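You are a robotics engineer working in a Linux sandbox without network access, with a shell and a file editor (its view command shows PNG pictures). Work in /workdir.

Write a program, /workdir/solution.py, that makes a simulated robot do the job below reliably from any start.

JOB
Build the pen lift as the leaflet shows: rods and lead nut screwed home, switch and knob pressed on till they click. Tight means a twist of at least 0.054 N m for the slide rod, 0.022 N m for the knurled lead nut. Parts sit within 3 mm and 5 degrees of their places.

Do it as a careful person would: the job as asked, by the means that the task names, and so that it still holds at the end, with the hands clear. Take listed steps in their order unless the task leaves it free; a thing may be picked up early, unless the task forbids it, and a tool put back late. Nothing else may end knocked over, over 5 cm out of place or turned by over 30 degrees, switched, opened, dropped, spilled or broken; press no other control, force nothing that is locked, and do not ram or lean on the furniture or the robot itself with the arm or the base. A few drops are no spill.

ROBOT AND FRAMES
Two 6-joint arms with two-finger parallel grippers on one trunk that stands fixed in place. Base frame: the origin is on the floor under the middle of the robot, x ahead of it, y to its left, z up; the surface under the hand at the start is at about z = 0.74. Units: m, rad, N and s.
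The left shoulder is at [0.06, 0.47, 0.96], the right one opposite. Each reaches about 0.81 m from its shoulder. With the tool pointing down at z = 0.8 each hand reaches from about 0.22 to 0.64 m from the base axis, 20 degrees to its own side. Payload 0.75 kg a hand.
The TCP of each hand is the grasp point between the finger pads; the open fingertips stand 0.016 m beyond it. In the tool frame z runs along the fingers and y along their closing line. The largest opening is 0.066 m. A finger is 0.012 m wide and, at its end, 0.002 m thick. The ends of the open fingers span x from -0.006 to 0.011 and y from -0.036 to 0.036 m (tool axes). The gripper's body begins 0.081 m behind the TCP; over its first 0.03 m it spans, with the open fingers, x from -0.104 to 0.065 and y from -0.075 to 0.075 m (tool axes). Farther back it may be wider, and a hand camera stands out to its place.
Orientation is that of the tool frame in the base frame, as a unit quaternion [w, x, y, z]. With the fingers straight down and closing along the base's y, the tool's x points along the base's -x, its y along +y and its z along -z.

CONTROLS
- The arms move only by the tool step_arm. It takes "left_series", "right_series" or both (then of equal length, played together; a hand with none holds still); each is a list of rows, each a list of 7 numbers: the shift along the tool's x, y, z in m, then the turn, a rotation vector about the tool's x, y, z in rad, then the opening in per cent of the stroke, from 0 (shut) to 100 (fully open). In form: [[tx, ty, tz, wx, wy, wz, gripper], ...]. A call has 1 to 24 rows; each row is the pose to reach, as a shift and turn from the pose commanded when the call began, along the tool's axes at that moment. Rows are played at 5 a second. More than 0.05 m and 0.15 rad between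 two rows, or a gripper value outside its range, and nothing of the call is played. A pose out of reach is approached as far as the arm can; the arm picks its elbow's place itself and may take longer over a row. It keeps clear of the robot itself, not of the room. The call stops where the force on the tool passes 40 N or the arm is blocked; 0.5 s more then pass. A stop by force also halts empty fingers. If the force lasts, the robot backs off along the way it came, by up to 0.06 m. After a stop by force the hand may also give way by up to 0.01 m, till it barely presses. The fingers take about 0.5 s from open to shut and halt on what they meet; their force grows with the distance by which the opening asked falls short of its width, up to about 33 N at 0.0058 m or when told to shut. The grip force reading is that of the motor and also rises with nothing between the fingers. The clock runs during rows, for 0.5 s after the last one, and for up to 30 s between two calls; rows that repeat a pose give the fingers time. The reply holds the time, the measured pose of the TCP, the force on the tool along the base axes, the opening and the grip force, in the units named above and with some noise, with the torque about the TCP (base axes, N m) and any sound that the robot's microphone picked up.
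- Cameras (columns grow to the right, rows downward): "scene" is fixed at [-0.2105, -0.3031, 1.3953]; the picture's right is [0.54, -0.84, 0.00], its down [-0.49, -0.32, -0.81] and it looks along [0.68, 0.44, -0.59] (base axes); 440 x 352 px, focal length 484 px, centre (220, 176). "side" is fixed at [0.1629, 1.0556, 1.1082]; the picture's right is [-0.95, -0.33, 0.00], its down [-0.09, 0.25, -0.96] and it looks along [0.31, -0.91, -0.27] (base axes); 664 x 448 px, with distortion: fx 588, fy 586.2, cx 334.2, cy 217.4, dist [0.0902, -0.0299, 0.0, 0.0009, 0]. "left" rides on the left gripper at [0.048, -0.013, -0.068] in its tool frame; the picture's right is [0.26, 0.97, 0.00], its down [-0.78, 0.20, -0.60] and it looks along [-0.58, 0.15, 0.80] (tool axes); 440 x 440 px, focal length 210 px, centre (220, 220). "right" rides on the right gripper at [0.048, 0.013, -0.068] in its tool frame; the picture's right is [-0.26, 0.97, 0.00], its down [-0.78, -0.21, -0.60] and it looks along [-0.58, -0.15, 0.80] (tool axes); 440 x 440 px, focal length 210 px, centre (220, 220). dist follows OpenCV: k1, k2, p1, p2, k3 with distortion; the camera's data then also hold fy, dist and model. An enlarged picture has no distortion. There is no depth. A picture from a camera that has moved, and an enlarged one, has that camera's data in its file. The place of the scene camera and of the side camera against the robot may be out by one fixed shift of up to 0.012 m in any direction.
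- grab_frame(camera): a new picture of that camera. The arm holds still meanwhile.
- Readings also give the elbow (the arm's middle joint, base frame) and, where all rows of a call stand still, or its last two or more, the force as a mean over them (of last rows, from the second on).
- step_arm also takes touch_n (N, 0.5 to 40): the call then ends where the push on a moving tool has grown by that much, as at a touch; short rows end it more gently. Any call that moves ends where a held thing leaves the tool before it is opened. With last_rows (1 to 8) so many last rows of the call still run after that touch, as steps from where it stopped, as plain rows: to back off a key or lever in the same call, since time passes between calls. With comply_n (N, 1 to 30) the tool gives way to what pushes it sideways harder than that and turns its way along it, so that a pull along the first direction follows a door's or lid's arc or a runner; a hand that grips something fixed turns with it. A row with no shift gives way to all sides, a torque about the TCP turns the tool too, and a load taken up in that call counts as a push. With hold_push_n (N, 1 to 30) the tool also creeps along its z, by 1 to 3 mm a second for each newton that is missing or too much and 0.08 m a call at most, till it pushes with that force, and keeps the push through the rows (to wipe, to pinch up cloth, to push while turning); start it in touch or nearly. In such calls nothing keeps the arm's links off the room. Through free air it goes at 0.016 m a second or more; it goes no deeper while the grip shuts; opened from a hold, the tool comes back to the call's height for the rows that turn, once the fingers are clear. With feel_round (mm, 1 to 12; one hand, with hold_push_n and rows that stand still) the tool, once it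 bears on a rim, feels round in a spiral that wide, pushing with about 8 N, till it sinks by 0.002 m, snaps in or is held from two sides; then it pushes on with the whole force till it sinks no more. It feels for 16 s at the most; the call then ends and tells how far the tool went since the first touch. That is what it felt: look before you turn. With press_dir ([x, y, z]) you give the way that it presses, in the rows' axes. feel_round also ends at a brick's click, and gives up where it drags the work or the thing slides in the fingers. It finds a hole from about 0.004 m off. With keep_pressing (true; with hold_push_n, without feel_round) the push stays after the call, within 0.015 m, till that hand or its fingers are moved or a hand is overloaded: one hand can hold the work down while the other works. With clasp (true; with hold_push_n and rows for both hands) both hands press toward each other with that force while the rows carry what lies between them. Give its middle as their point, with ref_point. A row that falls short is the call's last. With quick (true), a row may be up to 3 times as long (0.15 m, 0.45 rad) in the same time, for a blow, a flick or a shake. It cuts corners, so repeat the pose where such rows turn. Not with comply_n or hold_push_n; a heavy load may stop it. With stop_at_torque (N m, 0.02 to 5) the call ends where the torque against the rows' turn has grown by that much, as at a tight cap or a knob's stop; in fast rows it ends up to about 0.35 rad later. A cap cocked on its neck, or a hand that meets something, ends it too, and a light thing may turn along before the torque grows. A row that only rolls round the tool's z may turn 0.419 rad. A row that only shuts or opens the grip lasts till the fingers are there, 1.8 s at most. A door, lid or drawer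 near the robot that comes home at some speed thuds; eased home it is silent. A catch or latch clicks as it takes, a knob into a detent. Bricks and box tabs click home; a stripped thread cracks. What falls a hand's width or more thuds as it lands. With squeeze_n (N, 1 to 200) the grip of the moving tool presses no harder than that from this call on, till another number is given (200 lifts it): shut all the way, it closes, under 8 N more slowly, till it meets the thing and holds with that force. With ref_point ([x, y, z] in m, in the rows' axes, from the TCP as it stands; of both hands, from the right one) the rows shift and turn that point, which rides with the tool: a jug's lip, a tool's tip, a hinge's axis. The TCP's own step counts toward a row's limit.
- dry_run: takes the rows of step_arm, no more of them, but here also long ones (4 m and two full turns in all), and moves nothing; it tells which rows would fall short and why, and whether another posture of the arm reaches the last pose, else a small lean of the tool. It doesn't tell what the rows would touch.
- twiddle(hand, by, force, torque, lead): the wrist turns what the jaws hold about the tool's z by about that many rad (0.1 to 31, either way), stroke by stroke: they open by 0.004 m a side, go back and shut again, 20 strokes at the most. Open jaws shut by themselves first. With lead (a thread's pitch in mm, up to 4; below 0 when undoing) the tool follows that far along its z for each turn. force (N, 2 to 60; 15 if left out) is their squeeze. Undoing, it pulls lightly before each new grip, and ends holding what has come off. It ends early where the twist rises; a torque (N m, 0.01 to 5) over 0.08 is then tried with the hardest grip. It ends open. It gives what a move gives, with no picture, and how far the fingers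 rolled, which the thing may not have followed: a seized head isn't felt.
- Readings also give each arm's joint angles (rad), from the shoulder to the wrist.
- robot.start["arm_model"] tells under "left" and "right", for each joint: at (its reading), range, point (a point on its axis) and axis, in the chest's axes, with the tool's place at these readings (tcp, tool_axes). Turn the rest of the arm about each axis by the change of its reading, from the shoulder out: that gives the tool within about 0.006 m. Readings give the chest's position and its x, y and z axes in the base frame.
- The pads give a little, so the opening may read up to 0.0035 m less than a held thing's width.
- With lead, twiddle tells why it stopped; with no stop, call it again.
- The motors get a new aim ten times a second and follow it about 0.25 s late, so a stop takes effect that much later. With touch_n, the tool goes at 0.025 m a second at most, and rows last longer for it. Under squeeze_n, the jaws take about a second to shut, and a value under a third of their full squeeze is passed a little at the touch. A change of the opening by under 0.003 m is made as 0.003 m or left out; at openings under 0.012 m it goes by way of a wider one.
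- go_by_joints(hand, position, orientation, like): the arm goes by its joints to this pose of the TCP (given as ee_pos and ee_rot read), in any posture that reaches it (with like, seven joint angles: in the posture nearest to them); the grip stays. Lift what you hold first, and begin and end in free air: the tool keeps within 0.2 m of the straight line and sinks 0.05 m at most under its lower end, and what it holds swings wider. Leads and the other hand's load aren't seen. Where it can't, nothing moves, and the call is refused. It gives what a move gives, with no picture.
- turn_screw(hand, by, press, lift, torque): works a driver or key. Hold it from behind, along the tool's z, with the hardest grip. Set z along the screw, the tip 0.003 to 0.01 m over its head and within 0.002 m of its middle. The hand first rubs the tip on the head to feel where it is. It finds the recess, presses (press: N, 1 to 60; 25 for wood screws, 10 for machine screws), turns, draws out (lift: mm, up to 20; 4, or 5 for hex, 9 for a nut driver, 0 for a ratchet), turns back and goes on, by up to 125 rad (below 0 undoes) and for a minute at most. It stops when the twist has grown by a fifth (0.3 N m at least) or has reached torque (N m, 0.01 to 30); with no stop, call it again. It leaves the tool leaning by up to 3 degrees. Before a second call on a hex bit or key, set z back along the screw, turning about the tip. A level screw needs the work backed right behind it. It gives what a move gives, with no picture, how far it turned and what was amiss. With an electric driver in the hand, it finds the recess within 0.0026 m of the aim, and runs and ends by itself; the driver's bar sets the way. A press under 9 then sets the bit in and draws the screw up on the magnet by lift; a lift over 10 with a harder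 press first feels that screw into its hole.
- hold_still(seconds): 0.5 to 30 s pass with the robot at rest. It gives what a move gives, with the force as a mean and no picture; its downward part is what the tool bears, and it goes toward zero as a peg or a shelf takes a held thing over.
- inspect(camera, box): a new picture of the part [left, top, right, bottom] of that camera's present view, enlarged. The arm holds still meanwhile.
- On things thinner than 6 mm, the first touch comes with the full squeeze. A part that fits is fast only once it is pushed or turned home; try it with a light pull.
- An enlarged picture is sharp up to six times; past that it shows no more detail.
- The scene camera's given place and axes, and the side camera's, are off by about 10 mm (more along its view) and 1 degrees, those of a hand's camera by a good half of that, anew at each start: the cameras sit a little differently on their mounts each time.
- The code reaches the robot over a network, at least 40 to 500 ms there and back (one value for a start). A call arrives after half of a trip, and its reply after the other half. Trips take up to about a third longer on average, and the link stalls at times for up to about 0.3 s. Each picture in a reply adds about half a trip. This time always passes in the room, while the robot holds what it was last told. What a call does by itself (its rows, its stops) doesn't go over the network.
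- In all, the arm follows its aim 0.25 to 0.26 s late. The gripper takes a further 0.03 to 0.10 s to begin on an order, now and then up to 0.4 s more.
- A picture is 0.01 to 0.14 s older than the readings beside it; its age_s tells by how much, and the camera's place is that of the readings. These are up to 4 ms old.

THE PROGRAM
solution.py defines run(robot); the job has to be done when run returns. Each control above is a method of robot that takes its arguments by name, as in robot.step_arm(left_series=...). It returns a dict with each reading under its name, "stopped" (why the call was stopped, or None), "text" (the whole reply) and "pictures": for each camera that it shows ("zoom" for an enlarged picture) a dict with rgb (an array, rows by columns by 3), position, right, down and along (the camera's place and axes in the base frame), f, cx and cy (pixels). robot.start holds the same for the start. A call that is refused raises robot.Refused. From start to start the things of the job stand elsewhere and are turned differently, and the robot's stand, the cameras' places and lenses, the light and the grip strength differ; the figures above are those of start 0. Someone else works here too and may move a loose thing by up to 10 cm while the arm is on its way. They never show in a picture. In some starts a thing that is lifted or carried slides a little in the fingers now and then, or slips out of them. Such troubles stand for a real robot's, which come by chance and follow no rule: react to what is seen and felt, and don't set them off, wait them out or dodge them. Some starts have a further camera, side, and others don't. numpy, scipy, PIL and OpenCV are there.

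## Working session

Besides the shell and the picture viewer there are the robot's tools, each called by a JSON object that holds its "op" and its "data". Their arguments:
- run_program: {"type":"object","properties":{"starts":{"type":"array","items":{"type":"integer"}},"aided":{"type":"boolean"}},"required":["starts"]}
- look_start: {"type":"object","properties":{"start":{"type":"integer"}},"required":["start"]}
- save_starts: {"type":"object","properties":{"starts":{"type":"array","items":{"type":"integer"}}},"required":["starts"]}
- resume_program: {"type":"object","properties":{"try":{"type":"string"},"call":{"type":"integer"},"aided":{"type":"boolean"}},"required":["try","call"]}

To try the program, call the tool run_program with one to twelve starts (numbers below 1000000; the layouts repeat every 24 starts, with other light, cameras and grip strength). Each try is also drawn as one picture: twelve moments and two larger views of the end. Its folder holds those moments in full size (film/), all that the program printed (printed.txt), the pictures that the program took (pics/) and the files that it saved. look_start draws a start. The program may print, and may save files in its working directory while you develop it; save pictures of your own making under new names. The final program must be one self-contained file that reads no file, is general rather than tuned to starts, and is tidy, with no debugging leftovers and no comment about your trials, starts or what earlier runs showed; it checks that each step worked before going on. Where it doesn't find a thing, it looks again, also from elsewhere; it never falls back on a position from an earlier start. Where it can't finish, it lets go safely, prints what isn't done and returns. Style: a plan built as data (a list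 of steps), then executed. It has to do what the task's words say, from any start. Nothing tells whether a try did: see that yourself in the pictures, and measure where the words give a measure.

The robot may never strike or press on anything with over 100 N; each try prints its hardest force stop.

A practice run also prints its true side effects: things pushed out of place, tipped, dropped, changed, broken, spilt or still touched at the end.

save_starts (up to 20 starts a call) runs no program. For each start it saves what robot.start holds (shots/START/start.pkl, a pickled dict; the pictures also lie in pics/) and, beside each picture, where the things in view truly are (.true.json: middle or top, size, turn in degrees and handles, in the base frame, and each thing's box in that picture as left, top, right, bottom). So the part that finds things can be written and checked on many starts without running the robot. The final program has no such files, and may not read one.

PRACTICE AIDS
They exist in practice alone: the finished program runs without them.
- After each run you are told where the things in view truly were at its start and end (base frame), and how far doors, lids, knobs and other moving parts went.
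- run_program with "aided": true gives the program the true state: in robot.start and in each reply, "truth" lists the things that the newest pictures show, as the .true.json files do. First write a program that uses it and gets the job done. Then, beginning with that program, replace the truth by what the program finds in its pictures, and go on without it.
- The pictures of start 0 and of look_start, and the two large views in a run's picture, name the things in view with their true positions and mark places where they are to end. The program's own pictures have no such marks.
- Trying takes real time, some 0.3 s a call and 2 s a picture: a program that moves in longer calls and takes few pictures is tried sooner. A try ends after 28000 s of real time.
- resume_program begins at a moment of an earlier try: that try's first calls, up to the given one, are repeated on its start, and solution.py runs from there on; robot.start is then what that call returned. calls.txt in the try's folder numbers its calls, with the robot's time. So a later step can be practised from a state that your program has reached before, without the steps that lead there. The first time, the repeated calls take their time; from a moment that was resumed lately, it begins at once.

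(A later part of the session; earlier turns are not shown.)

```bash
cd /workdir; ls; wc -l src/*.py exp/rec.py exp/aid.py; cat tools/mk.sh; cat exp/rec.py; cat exp/e14.py
```

```text
exp
pics
runs
shots
solution.py
src
start0
tools
view
   145 src/a_kin.py
   351 src/b_fit.py
    67 src/c_hand.py
   207 src/d_arm.py
   144 src/e_parts.py
   116 src/f_survey.py
   168 src/g_bench.py
    39 src/h_plan.py
   220 src/i_grasp.py
   256 src/j_find.py
   183 src/k_look.py
   396 src/m_build.py
    62 exp/rec.py
    40 exp/aid.py
  2394 total
#!/bin/bash
cd /workdir; cat src/*.py exp/rec.py exp/aid.py exp/$1.py > solution.py; python3 -c "import ast;ast.parse(open('solution.py').read())"

import pickle, os, traceback
np.set_printoptions(precision=1,suppress=True,linewidth=200)
REC=None
class Rec:
    """dev only: logs every call and reply"""
    def __init__(s, robot):
        global REC; REC=s
        s.r=robot; s.start=robot.start; s.Refused=robot.Refused; s.tag=''; s.n=0; s.clock=0; s.last=robot.start; s.truth=[]
        s.f=open('calls.pkl','wb'); pickle.dump(('start','',{},robot.start),s.f); s.log=open('log.txt','w'); os.makedirs('dbg',exist_ok=True)
    def __getattr__(s,name):
        def call(**kw):
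            r=getattr(s.r,name)(**kw); s.n+=1; s.last=r; s.clock=r.get('clock',s.clock); s.truth=r.get('truth') or s.truth
            q=dict(r); q['pictures']={k:dict(p,rgb=cv2.imencode('.jpg',np.asarray(p['rgb'])[:,:,::-1],[cv2.IMWRITE_JPEG_QUALITY,97,cv2.IMWRITE_JPEG_SAMPLING_FACTOR,cv2.IMWRITE_JPEG_SAMPLING_FACTOR_444])[1]) for k,p in (r.get('pictures') or {}).items()}
            pickle.dump((name,s.tag,kw,q),s.f); s.f.flush()
            extra={k:v for k,v in r.items() if not k.startswith(('left_','right_','chest','left joints','right joints','stopped in','stops so far')) and k not in('text','clock','truth','pictures','arm_model') and v}
            if extra: log('   **',name,extra)
            return r
        return call
def log(*a):
    t=' '.join('%.2f'%x if isinstance(x,(float,np.floating)) else str(x) for x in a)
    if REC is None: print(t)
    else: REC.log.write('%d %ds %s\n'%(REC.n,REC.clock,t)); REC.log.flush()
def show(tag,view,shape,fit,guess):
    loc=apply(inv(fit.pose),fit.pivot) if hasattr(fit,'pivot') else np.zeros(3)
    log(tag,'sup %.2f n %d'%(fit.support,fit.count),(apply(fit.pose,loc)-apply(guess,loc))/MM,np.degrees(turn_vector(fit.pose[:3,:3]@guess[:3,:3].T)))
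    im=view.rgb[:,:,::-1].copy()
    for u in visible_edges(view,shape,fit.pose)[2]: cv2.circle(im,tuple((u*16).astype(int).tolist()),8,(255,0,255),-1,cv2.LINE_AA,4)
    if REC: cv2.imwrite('dbg/%04d_%s.jpg'%(REC.n,tag.replace(' ','_')),im)
    else: SHOWN.append((tag,im))
SHOWN=[]; TOLD={}
KINDS={k.name:k for k in list(globals().values()) if isinstance(k,Kind)}
def state_of(B):
    b=B.bench
    return dict(arms=[{k:v for k,v in a.__dict__.items() if isinstance(v,(np.ndarray,float,int,bool,np.bool_))}|dict(load=b.things.index(a.load) if a.load else None) for a in B.arms],
        things=[(t.kind.name,{k:v for k,v in t.__dict__.items() if k!='kind'}) for t in b.things],fix=[p for s,p in b.fixtures],start=B.robot.start,
        bench={k:v for k,v in b.__dict__.items() if isinstance(v,(np.ndarray,float))},extra={k:v for k,v in B.__dict__.items() if isinstance(v,(np.ndarray,float))})
def save(B,name):
    pickle.dump(state_of(B),open('state_%s.pkl'%name,'wb')); log('SAVED',name,'at call',REC.n)
def restore(robot,path):
    S=pickle.load(open(path,'rb')); now=robot.start; robot.start=S['start']; B=Builder(robot); b=B.bench; b.__dict__.update(S['bench']); B.__dict__.update(S['extra'])
    b.fixtures=list(zip([holder_board_shape(),peg_board_shape(),leaflet_shape()],S['fix']))
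    for n,d in S['things']:
        t=Thing(KINDS[n],None); t.__dict__.update(d); b.things.append(t)
    b.base=b.fitted(BASE)[0]
    for a,d in zip(B.arms,S['arms']):
        a.__dict__.update(d); a.load=None if d['load'] is None else b.things[d['load']]; a.whole_width=None
        if now and 'left_ee_pos' in now: a.take(now)
    return B
def told(*names):
    for t in REC.truth:
        if any(n in t['name'] for n in names) and TOLD.get((t['name'],*t['centre']))!=t['yaw']:
            TOLD[(t['name'],*t['centre'])]=t['yaw']; log('   true',t['name'],t['centre'],t['yaw'],'tilt',t['tilt'],t['foot_top_z'])
def peek(B,point,r=0.06,cams=('scene','side')):
    for c in cams:
        p=B.robot.start['pictures'].get(c)
        if not p: continue
        v=View(p,picture_pose(p)); u=v.project(point); h=max(r*v.f/v.depth(point),30)
        box=[int(max(0,u[0]-h)),int(max(0,u[1]-h)),int(min(v.size[0],u[0]+h)),int(min(v.size[1],u[1]+h))]
        cv2.imwrite('dbg/%04d_%s.jpg'%(REC.n+1,c),np.asarray(REC.inspect(camera=c,box=box)['pictures']['zoom']['rgb'])[:,:,::-1])
def fail():
    log(' | '.join(l.strip() for l in traceback.format_exc().split('\n') if l.strip() and not l.startswith('    ')).replace('File "solution.py", ',''))
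def run(robot):
    robot=Rec(robot); B=Builder(robot)
    try: B.survey(); save(B,'0')
    except Exception: fail()
    log('cpu',time.process_time())
```

```bash
cd /workdir; cat src/a_kin.py src/b_fit.py
```

```text
import time  #D
from contextlib import contextmanager
from functools import cached_property, lru_cache

import cv2
import numpy as np
from scipy import ndimage
from scipy.spatial.transform import Rotation

EX, EY, EZ = np.eye(3)
MM = 0.001
TABLE = 0.74


# ---------------------------------------------------------------- geometry

def unit(v):
    return v / np.maximum(np.linalg.norm(v, axis=-1, keepdims=True), 1e-12)


def norm(v):
    return float(np.linalg.norm(v))


def wrap(a, period=2 * np.pi):
    return (a + period / 2) % period - period / 2


def turn(w):
    """Rotation matrix of a rotation vector."""
    return cv2.Rodrigues(np.asarray(w, float))[0]


def turn_vector(R):
    return Rotation.from_matrix(R).as_rotvec()


def nearest_rotation(M):
    return Rotation.from_matrix(M).as_matrix()


def frame(p=(0, 0, 0), R=None):
    T = np.eye(4)
    T[:3, 3] = p
    if R is not None:
        T[:3, :3] = R
    return T


def inv(T):
    return frame(-T[:3, :3].T @ T[:3, 3], T[:3, :3].T)


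def apply(T, points):
    return np.asarray(points, float) @ T[:3, :3].T + T[:3, 3]


def shifted(T, d):
    return frame(T[:3, 3] + d, T[:3, :3])


def angle_between(a, b):
    return float(np.arctan2(norm(np.cross(a, b)), np.dot(a, b)))


def swing(a, b):
    """The smallest rotation that takes direction a to direction b."""
    axis = np.cross(a, b)
    if norm(axis) < 1e-9:
        axis = np.cross(a, EX if abs(a[0]) < 0.9 else EY)
    return turn(unit(axis) * angle_between(a, b))


def blend(A, B, s):
    R = turn(s * turn_vector(B[:3, :3] @ A[:3, :3].T)) @ A[:3, :3]
    return frame(A[:3, 3] + s * (B[:3, 3] - A[:3, 3]), R)


def heading(a):
    return np.array([np.cos(a), np.sin(a), 0.0])


def tool_axes(azimuth, pitch=0.0):
    """Fingers down and the camera on the side `azimuth`; pitch > 0 lifts the camera over the fingers."""
    return turn(EZ * azimuth) @ np.diag([1.0, -1.0, -1.0]) @ turn(EY * pitch)


# ---------------------------------------------------------------- arm kinematics

class Kinematics:
    """A six-joint arm with a spherical wrist, measured from the robot's own arm model."""
    JOINTS = [0, 1, 3, 4, 5, 6]

    def __init__(self, start, hand):
        model = start["arm_model"][hand]
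        at = np.array(model["at"])[self.JOINTS]
        points = np.array(model["point"])[self.JOINTS]
        axes = np.array(model["axis"])[self.JOINTS]
        self.low, self.high = np.array(model["range"])[self.JOINTS].T
        self.side = float(np.sign(axes[0, 2]))
        self.shoulder = points[1] + np.round(start["chest position"], 3)
        upper = points[2] - points[1]
        self.upper = norm(upper)
        self.fore = round(norm(points[4] - points[2]), 3)
        self.hand = norm(np.array(model["tcp"]) - points[4])
        self.crank = np.arctan2(upper @ heading(self.side * at[0]), upper[2]) - at[1]
        tool = frame(self.shoulder - points[1] + model["tcp"], nearest_rotation(np.array(model["tool_axes"]).T))
        self.zero = self.inverse(tool, 1.0, -1.0) - at

    def chain(self, q):
        """The tool's pose, and a point on each joint's axis with that axis."""
        s = self.side
        R1 = turn(EZ * s * q[0])
        R3 = R1 @ turn(EY * (q[1] + q[2]))
        R4 = R3 @ turn(EZ * s * q[3])
        R5 = R4 @ turn(EY * q[4])
        elbow = self.shoulder + R1 @ turn(EY * (q[1] + self.crank))[:, 2] * self.upper
        wrist = elbow + R3[:, 2] * self.fore
        T = frame(wrist + R5[:, 2] * self.hand, R5 @ turn(EZ * s * q[5]))
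        points = np.array([self.shoulder, self.shoulder, elbow, wrist, wrist, wrist])
        axes = np.array([s * EZ, R1[:, 1], R1[:, 1], s * R3[:, 2], R4[:, 1], s * R5[:, 2]])
        return T, points, axes

    def forward(self, q):
        return self.chain(q)[0]

    def jacobian(self, q):
        T, points, axes = self.chain(q)
        return np.vstack([np.cross(axes, T[:3, 3] - points).T, axes.T])

    def inverse(self, T, stretch=0.992, margin=0.03):
        """Joint angles for a tool pose (elbow up, wrist not flipped), or None."""
        d = T[:3, 3] - T[:3, 2] * self.hand - self.shoulder
        reach = norm(d)
        if not 0.16 < reach < stretch * (self.upper + self.fore):
            return None
        yaw = np.arctan2(d[1], d[0])
        bend = np.arccos((reach ** 2 - self.upper ** 2 - self.fore ** 2) / (2 * self.upper * self.fore))
        lean = (np.arctan2(np.hypot(d[0], d[1]), d[2])
                - np.arctan2(self.fore * np.sin(bend), self.upper + self.fore * np.cos(bend)))
        W = (turn(EZ * yaw) @ turn(EY * (lean + bend))).T @ T[:3, :3]
        q = np.array([self.side * yaw, lean - self.crank, bend + self.crank,
                      self.side * np.arctan2(W[1, 2], W[0, 2]), np.arccos(np.clip(W[2, 2], -1, 1)),
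                      self.side * np.arctan2(W[2, 1], -W[2, 0])])
        return q if np.all(q > self.low + margin) and np.all(q < self.high - margin) else None


# ---------------------------------------------------------------- pictures and model fitting

class View:
    """A picture with its lens, the camera's pose and the pixels that the fingers leave free."""

    def __init__(self, picture, pose, free=None):
        self.rgb = np.ascontiguousarray(picture["rgb"])
        self.f = float(picture["f"])
        self.centre = np.array([picture["cx"], picture["cy"]]) - 0.5
        self.size = np.array(self.rgb.shape[1::-1])
        self.pose = pose
        self.free = np.ones(self.rgb.shape[:2], bool) if free is None else free
        self.smooth = cv2.GaussianBlur(self.rgb.astype(np.float32), (0, 0), 0.7)

    def seen_from(self, pose):
        """The same picture, with the camera's pose given in another frame."""
        other = object.__new__(View)
        other.__dict__.update(self.__dict__, pose=pose)
        return other

    def towards(self, point, cell, half):
        """The view cut out round a point and turned to face it, with pixels as wide as `cell` there."""
        eye = self.pose[:3, 3]
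        lens = {"f": norm(point - eye) / cell, "cx": half + 0.5, "cy": half + 0.5}
        pose = frame(eye, swing(self.pose[:3, 2], point - eye) @ self.pose[:3, :3])
        pixels = np.indices((2 * half + 1,) * 2).T
        uv = self.project(eye + np.dstack([(pixels - half) / lens["f"], np.ones(pixels.shape[:2])]) @ pose[:3, :3].T)
        shrink = cell * self.f / self.depth(point)
        image = self.rgb if shrink < 1.5 else cv2.GaussianBlur(self.rgb, (0, 0), shrink / 3)
        return View({"rgb": self.sample(uv, image), **lens}, pose, self.shows(uv, 1))

    def project(self, points):
        c = apply(inv(self.pose), points)
        return c[..., :2] / np.maximum(c[..., 2:], 1e-3) * self.f + self.centre

    def depth(self, point):
        return (point - self.pose[:3, 3]) @ self.pose[:3, 2]

    def ray(self, uv):
        xy = (np.asarray(uv, float) - self.centre) / self.f
        return np.concatenate([xy, np.ones_like(xy[..., :1])], -1) @ self.pose[:3, :3].T

    def on_level(self, uv, z):
        d = self.ray(uv)
        return self.pose[:3, 3] + d * (z - self.pose[2, 3]) / np.minimum(d[..., 2:], -1e-3)

    def shows(self, uv, border=3):
        inside = np.all((uv > border) & (uv < self.size - 1 - border), axis=-1)
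        ij = np.clip(np.round(uv), 0, self.size - 1).astype(int)
        return inside & self.free[ij[..., 1], ij[..., 0]]

    def sample(self, uv, image=None):
        grid = uv.reshape(len(uv), -1, 2).astype(np.float32)
        image = self.smooth if image is None else image
        values = cv2.remap(image, grid, None, cv2.INTER_LINEAR, borderMode=cv2.BORDER_REPLICATE)
        return values.reshape(*uv.shape[:-1], -1)

    def edges_across(self, uv, normals, reach):
        """Offsets and strengths (0 to 1) of the colour edges along each normal."""
        steps = np.arange(-reach - 2, reach + 3.0)
        line = uv[:, None] + steps[:, None] * normals[:, None]
        sideways = np.array([-2.0, 0.0, 2.0])[:, None] * (normals[:, ::-1] * [1, -1])[:, None]
        colour = self.sample(line[:, :, None] + sideways[:, None]).mean(2)
        g = np.linalg.norm(colour[:, 2:] - colour[:, :-2], axis=2) / 2
        a, b, c = g[:, :-2], g[:, 1:-1], g[:, 2:]
        peak = (b > a) & (b >= c) & self.shows(line[:, 2:-2], 1)
        offsets = steps[2:-2] + np.where(peak, (a - c) / np.minimum(2 * (a - 2 * b + c), -1e-6), 0)
        floor = 3.0 + 0.03 * colour[:, 2:-2].mean(2)
        return offsets, peak * b ** 2 / (b ** 2 + floor ** 2)


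class Shape:
    """The edges of a part and the solids that hide them; built in mm, kept in m."""

    def __init__(self, step=2.0, bore=0.0):
        self.step, self.bore = step, bore * MM
        self.points, self.tangents = np.zeros((0, 3)), np.zeros((0, 3))
        self.flank = np.zeros(0)
        self.drums, self.blocks = np.zeros((0, 5)), np.zeros((0, 6))

    def _add(self, points, tangents, flank=0.0):
        self.points = np.vstack([self.points, points * MM])
        self.tangents = np.vstack([self.tangents, np.broadcast_to(tangents, points.shape)])
        self.flank = np.r_[self.flank, np.full(len(points), flank * MM)]
        return self

    def line(self, a, b, flank=0.0):
        a, b = np.array(a, float), np.array(b, float)
        n = max(1, int(norm(b - a) / self.step + 0.3719))
        return self._add(a + ((np.arange(n) + 0.5) / n)[:, None] * (b - a), unit(b - a), flank)

    def ring(self, r, z, at=(0, 0), least=20):
        a = np.linspace(0, 2 * np.pi, max(least, int(2 * np.pi * r / self.step)), endpoint=False)
        return self._add(np.c_[at[0] + r * np.cos(a), at[1] + r * np.sin(a), z + 0 * a],
                         np.c_[-np.sin(a), np.cos(a), 0 * a])

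    def drum(self, r, z0, z1, at=(0, 0), rims=(0, 1)):
        self.drums = np.vstack([self.drums, np.array([*at, r, z0, z1]) * MM])
        for i in rims:
            self.ring(r, (z0, z1)[i], at)
        return self.line([*at, z0], [*at, z1], r).line([*at, z0], [*at, z1], -r)

    def oblong(self, x0, x1, y0, y1, z, corner=0.0):
        for y in (y0, y1):
            self.line([x0 + corner, y, z], [x1 - corner, y, z])
        for x in (x0, x1):
            self.line([x, y0 + corner, z], [x, y1 - corner, z])
        return self

    def solid(self, x0, x1, y0, y1, z0, z1):
        self.blocks = np.vstack([self.blocks, np.array([x0, y0, z0, x1, y1, z1]) * MM])
        return self

    def block(self, x0, x1, y0, y1, z0, z1, corner=0.0):
        self.oblong(x0, x1, y0, y1, z0, corner).oblong(x0, x1, y0, y1, z1, corner)
        return self.solid(x0, x1, y0, y1, z0, z1)

    def near(self, point, radius):
        """The same solids, with only the edges near a point."""
        other, keep = Shape(), np.linalg.norm(self.points - point, axis=1) < radius
        other.points, other.tangents, other.flank = self.points[keep], self.tangents[keep], self.flank[keep]
        other.drums, other.blocks = self.drums, self.blocks
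        return other

    def join(self, other, offset):
        """Adds another shape, shifted by `offset`."""
        x, y, z = offset
        self.points, self.tangents = np.vstack([self.points, other.points + offset]), np.vstack([self.tangents, other.tangents])
        self.flank = np.r_[self.flank, other.flank]
        self.drums = np.vstack([self.drums, other.drums + [x, y, 0, z, z]])
        self.blocks = np.vstack([self.blocks, other.blocks + [x, y, z, x, y, z]])

    def outline_from(self, eye):
        """Edge points as seen from `eye`: those on a drum's axis move out to its flanks."""
        d = eye[:2] - self.points[:, :2]
        distance = np.maximum(np.linalg.norm(d, axis=1), 1e-6)
        u = d / distance[:, None]
        r = np.abs(self.flank)
        c = np.minimum(r / distance, 1.0)
        points = self.points.copy()
        points[:, :2] += (r * c)[:, None] * u + (self.flank * np.sqrt(1 - c * c))[:, None] * u[:, ::-1] * [-1, 1]
        return points, c < 0.9

    def first_hit(self, eye, points, grow=0.0):
        """The share of the way from `eye` to each point at which it meets a solid; infinite where it doesn't."""
        d = points - eye
        d = np.where(np.abs(d) < 1e-9, 1e-9, d).T

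        def through(x, y, r):
            o = eye[:2] - (x, y)
            a, b = d[0] ** 2 + d[1] ** 2, o @ d[:2]
            root = np.sqrt(np.maximum(b * b - a * (o @ o - r * r), 0))
            return (-b - root) / a, (-b + root) / a

        first, spans = np.full(len(points), np.inf), []
        for block in self.blocks:
            t0, t1 = (block[:3] - grow - eye)[:, None] / d, (block[3:] + grow - eye)[:, None] / d
            spans.append((np.minimum(t0, t1).max(0), np.maximum(t0, t1).min(0)))
        for x, y, r, z0, z1 in self.drums:
            near, far = through(x, y, r + grow)
            t0, t1 = (z0 - grow - eye[2]) / d[2], (z1 + grow - eye[2]) / d[2]
            spans.append((np.maximum(near, np.minimum(t0, t1)), np.minimum(far, np.maximum(t0, t1))))
        into, out = through(0, 0, self.bore - grow) if self.bore else (0, 0)
        for near, far in spans:
            near = np.where((into < near) & (near < out), out, near)
            first = np.where((near < far) & (near < first) & (far > 0), near, first)
        return first

    def hides(self, eye, points, grow=-0.15 * MM):
        """Which points lie behind or inside the solids, as seen from `eye`."""
        return self.first_hit(eye, points, grow) < 1

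    @cached_property
    def bounds(self):
        x, y, r, z0, z1 = self.drums.T
        boxes = np.vstack([self.blocks, np.c_[x - r, y - r, z0, x + r, y + r, z1]])
        return np.array([boxes[:, :3].min(0), boxes[:, 3:].max(0)])

    def distance(self, points):
        """Signed distance of each point from the solids."""
        p = points[:, None]
        beyond = [np.maximum(self.blocks[:, :3] - p, p - self.blocks[:, 3:]),
                  np.stack([np.linalg.norm(p[..., :2] - self.drums[:, :2], axis=2) - self.drums[:, 2],
                            np.maximum(self.drums[:, 3] - p[..., 2], p[..., 2] - self.drums[:, 4])], -1)]
        return np.hstack([np.linalg.norm(np.maximum(b, 0), axis=2) + np.minimum(b.max(2), 0) for b in beyond]).min(1)

    @cached_property
    def skins(self):
        """Points spread over the surface of each solid."""
        skins = [box_skin(block[:3], block[3:], 7 * MM) for block in self.blocks]
        for x, y, r, z0, z1 in self.drums:
            skins.append(np.array([[x, y, z] + r * heading(a) for z in np.linspace(z0, z1, 2 + int((z1 - z0) / 0.012))
                                   for a in np.linspace(0, 2 * np.pi, 4 * int(1 + r / 0.004), endpoint=False)]))
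        return skins

    @cached_property
    def skin(self):
        return np.vstack(self.skins)


def box_skin(low, high, step):
    grid = np.stack(np.meshgrid(*[np.linspace(a, b, 2 + int((b - a) / step)) for a, b in zip(low, high)]), -1)
    return grid[np.any((grid == low) | (grid == high), axis=-1)]


def visible_edges(view, shape, pose, screens=()):
    """Indices, places, pixels and picture normals of the edge points that the view shows."""
    eye = view.pose[:3, 3]
    local, keep = shape.outline_from(apply(inv(pose), eye))
    points = apply(pose, local)
    uv = view.project(points)
    index = np.flatnonzero(keep & (view.depth(points) > 0.01) & view.shows(uv))
    index = index[~shape.hides(apply(inv(pose), eye), local[index])]
    for other, at in screens:
        index = index[~other.hides(apply(inv(at), eye), apply(inv(at), points[index]), 0.7 * MM)]
    points, uv = points[index], uv[index]
    along = unit(view.project(points + 1e-4 * shape.tangents[index] @ pose[:3, :3].T) - uv)
    return index, points, uv, along[:, ::-1] * [1, -1]


def edge_rows(view, points, normals, pivot):
    """How each point moves along its picture normal when the part shifts, or turns about `pivot`."""
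    c = apply(inv(view.pose), points)
    g = np.c_[normals, -np.sum(normals * c[:, :2], 1) / c[:, 2]] * (view.f / c[:, 2:])
    g = g @ view.pose[:3, :3].T
    return np.c_[g, np.cross(points - pivot, g)]


def nudged(pose, x, pivot):
    R = turn(x[3:])
    return frame(pivot + x[:3] + R @ (pose[:3, 3] - pivot), R @ pose[:3, :3])


def spread(shift, tilt, yaw=None, height=None):
    """A pose's uncertainty, from mm and degrees."""
    return np.r_[np.array([shift, shift, shift if height is None else height]) * MM,
                 np.radians([tilt, tilt, tilt if yaw is None else yaw])]


class Fit:
    """Pulls a shape's edges onto the edges in some views, from a guess with a known spread."""

    def __init__(self, views, shape, guess, doubt, start=None, reach=2 * MM, screens=(), pivot=None):
        pose = guess if start is None else start
        local = shape.points.mean(0) if pivot is None else pivot
        prior = np.diag(1 / doubt ** 2)
        self.pose, self.support, self.count, self.information = pose, 0.0, 0, np.zeros((6, 6))
        self.pivot = apply(pose, local)
        finest = min(max(v.depth(apply(pose, local)), 0.03) / v.f for v in views)
        levels = max(2, int(np.ceil(np.log2(max(reach / finest, 1.0)))) + 2)
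        for level in range(levels):
            centre = apply(pose, local)
            off = np.r_[centre - apply(guess, local), turn_vector(pose[:3, :3] @ guess[:3, :3].T)]
            looks = [self._look(v, shape, pose, centre, reach / 2 ** level, screens) for v in views]
            looks = [look for look in looks if look]
            if not looks:
                self.support = 0.0
                return
            x = np.zeros(6)
            for _ in range(4):
                H, g, weights = np.zeros((6, 6)), np.zeros(6), []
                for rows, offsets, strengths, sigma in looks:
                    w = strengths * np.exp(-0.5 * ((offsets - (rows @ x)[:, None]) / sigma) ** 2)
                    best = np.arange(len(w)), w.argmax(1)
                    weighted = rows.T * w[best] / sigma ** 2
                    H += weighted @ rows
                    g += weighted @ offsets[best]
                    weights.append(w[best])
                x = np.linalg.solve(H + prior, g - prior @ off)
            pose = nudged(pose, x, centre)
        weights = np.concatenate(weights)
        self.pose, self.pivot, self.information = pose, apply(pose, local), H
        self.support, self.count = float(weights.mean()), len(weights)

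    def weight(self, error):
        """What the fit tells of the pose, if the camera's own pose is out by this spread."""
        return self.information @ np.linalg.inv(4 * np.eye(6) + np.diag(error ** 2) @ self.information)

    @staticmethod
    def _look(view, shape, pose, centre, reach, screens):
        _, points, uv, normals = visible_edges(view, shape, pose, screens)
        if len(points) < 5:
            return None
        sigma = float(np.clip(reach * view.f / np.median(view.depth(points)), 1.0, 16.0))
        return (edge_rows(view, points, normals, centre), *view.edges_across(uv, normals, int(2 * sigma) + 2), sigma)


class EdgeMap:
    """Edge strength by direction in a shrunken picture, for sliding outlines over it."""
    BINS = 8

    def __init__(self, view, scale, pad):
        self.view, self.scale, self.pad = view, min(scale, 1.0), int(pad * min(scale, 1.0)) + 1
        image = cv2.resize(view.smooth, None, fx=self.scale, fy=self.scale, interpolation=cv2.INTER_AREA)
        gx, gy = cv2.Sobel(image, -1, 1, 0) / 8, cv2.Sobel(image, -1, 0, 1) / 8
        xx, xy, yy = (cv2.transform(p, np.ones((1, 3))) for p in (gx * gx, gx * gy, gy * gy))
        total = xx + yy + 1e-6
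        free = cv2.resize(view.free.astype(np.uint8), total.shape[::-1], interpolation=cv2.INTER_NEAREST)
        strength = total / (total + (4 + 0.04 * image[..., 1]) ** 2)
        self.maps = []
        for a in np.arange(self.BINS) * np.pi / self.BINS:
            c, s = float(np.cos(a)), float(np.sin(a))
            share = (c * c * xx + 2 * c * s * xy + s * s * yy) / total
            layer = np.where(free, strength * share * share * share, np.float32(0.15))
            layer = 0.5 * (layer + cv2.dilate(layer, np.ones((3, 3), np.uint8)))
            self.maps.append(np.pad(layer, self.pad + 1))

    def scores(self, uv, normals, most=150):
        """How well these edge points are borne out, for each shift within the pad."""
        side = 2 * self.pad + 1
        pick = np.linspace(0, len(uv) - 1, min(most, len(uv))).astype(int)
        bins = np.round(np.arctan2(normals[pick, 1], normals[pick, 0]) / np.pi * self.BINS).astype(int) % self.BINS
        total = np.zeros((side, side), np.float32)
        for (u, v), b in zip((((uv[pick] + 0.5) * self.scale).astype(int) + 1).tolist(), bins.tolist()):
            total += self.maps[b][v:v + side, u:u + side]
        return total / max(len(pick), 10)

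    def slide(self, shape, pose, screens=()):
        """The best score of the shape's outline within the pad, and the pose shifted there."""
        view = self.view
        _, points, uv, normals = visible_edges(view, shape, pose, screens)
        if len(uv) < 10:
            return 0.0, pose
        _, best, _, where = cv2.minMaxLoc(self.scores(uv, normals))
        middle, eye = points.mean(0), view.pose[:3, 3]
        aim = view.ray(view.project(middle) + (np.array(where) - self.pad) / self.scale)
        return best, shifted(pose, eye + unit(aim) * norm(middle - eye) - middle)


def best_fit(views, shape, guesses, doubt, pad=8 * MM, screens=(), pivot=None, keep=3, cell=0.7 * MM):
    """Slide each guessed pose over the first view, refine the likeliest ones and return the best fit."""
    view = views[0]
    pixel = max(view.depth(apply(guesses[0], shape.points.mean(0) if pivot is None else pivot)), 0.05) / view.f
    edges = EdgeMap(view, pixel / cell, pad / pixel)
    starts = sorted(((*edges.slide(shape, guess, screens), guess) for guess in guesses), key=lambda s: -s[0])
    fits = [Fit(views, shape, guess, doubt, start, 2 * cell, screens, pivot) for _, start, guess in starts[:keep]]
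    return max(fits, key=lambda fit: fit.support * min(fit.count, 40))


def joint_fit(views, shape, pose, screens=()):
    """The pose that views with slightly wrong camera places agree on, and the evidence for it."""
    for reach in (1.5 * MM, 0.8 * MM, 0.8 * MM):
        fits = [Fit([view], shape, pose, spread(1.5, 3 * reach / MM), reach=reach, screens=screens) for view in views]
        pivot = apply(pose, shape.points.mean(0))
        weights = [fit.support * fit.weight(spread(1, 0.5)) for fit in fits]
        pull = sum(weight @ np.r_[fit.pivot - pivot, turn_vector(fit.pose[:3, :3] @ pose[:3, :3].T)]
                   for weight, fit in zip(weights, fits))
        pose = nudged(pose, np.linalg.solve(sum(weights) + np.diag(spread(5, 10) ** -2), pull), pivot)
    return pose, sum(fit.count * (fit.support - 0.25) for fit in fits)
```

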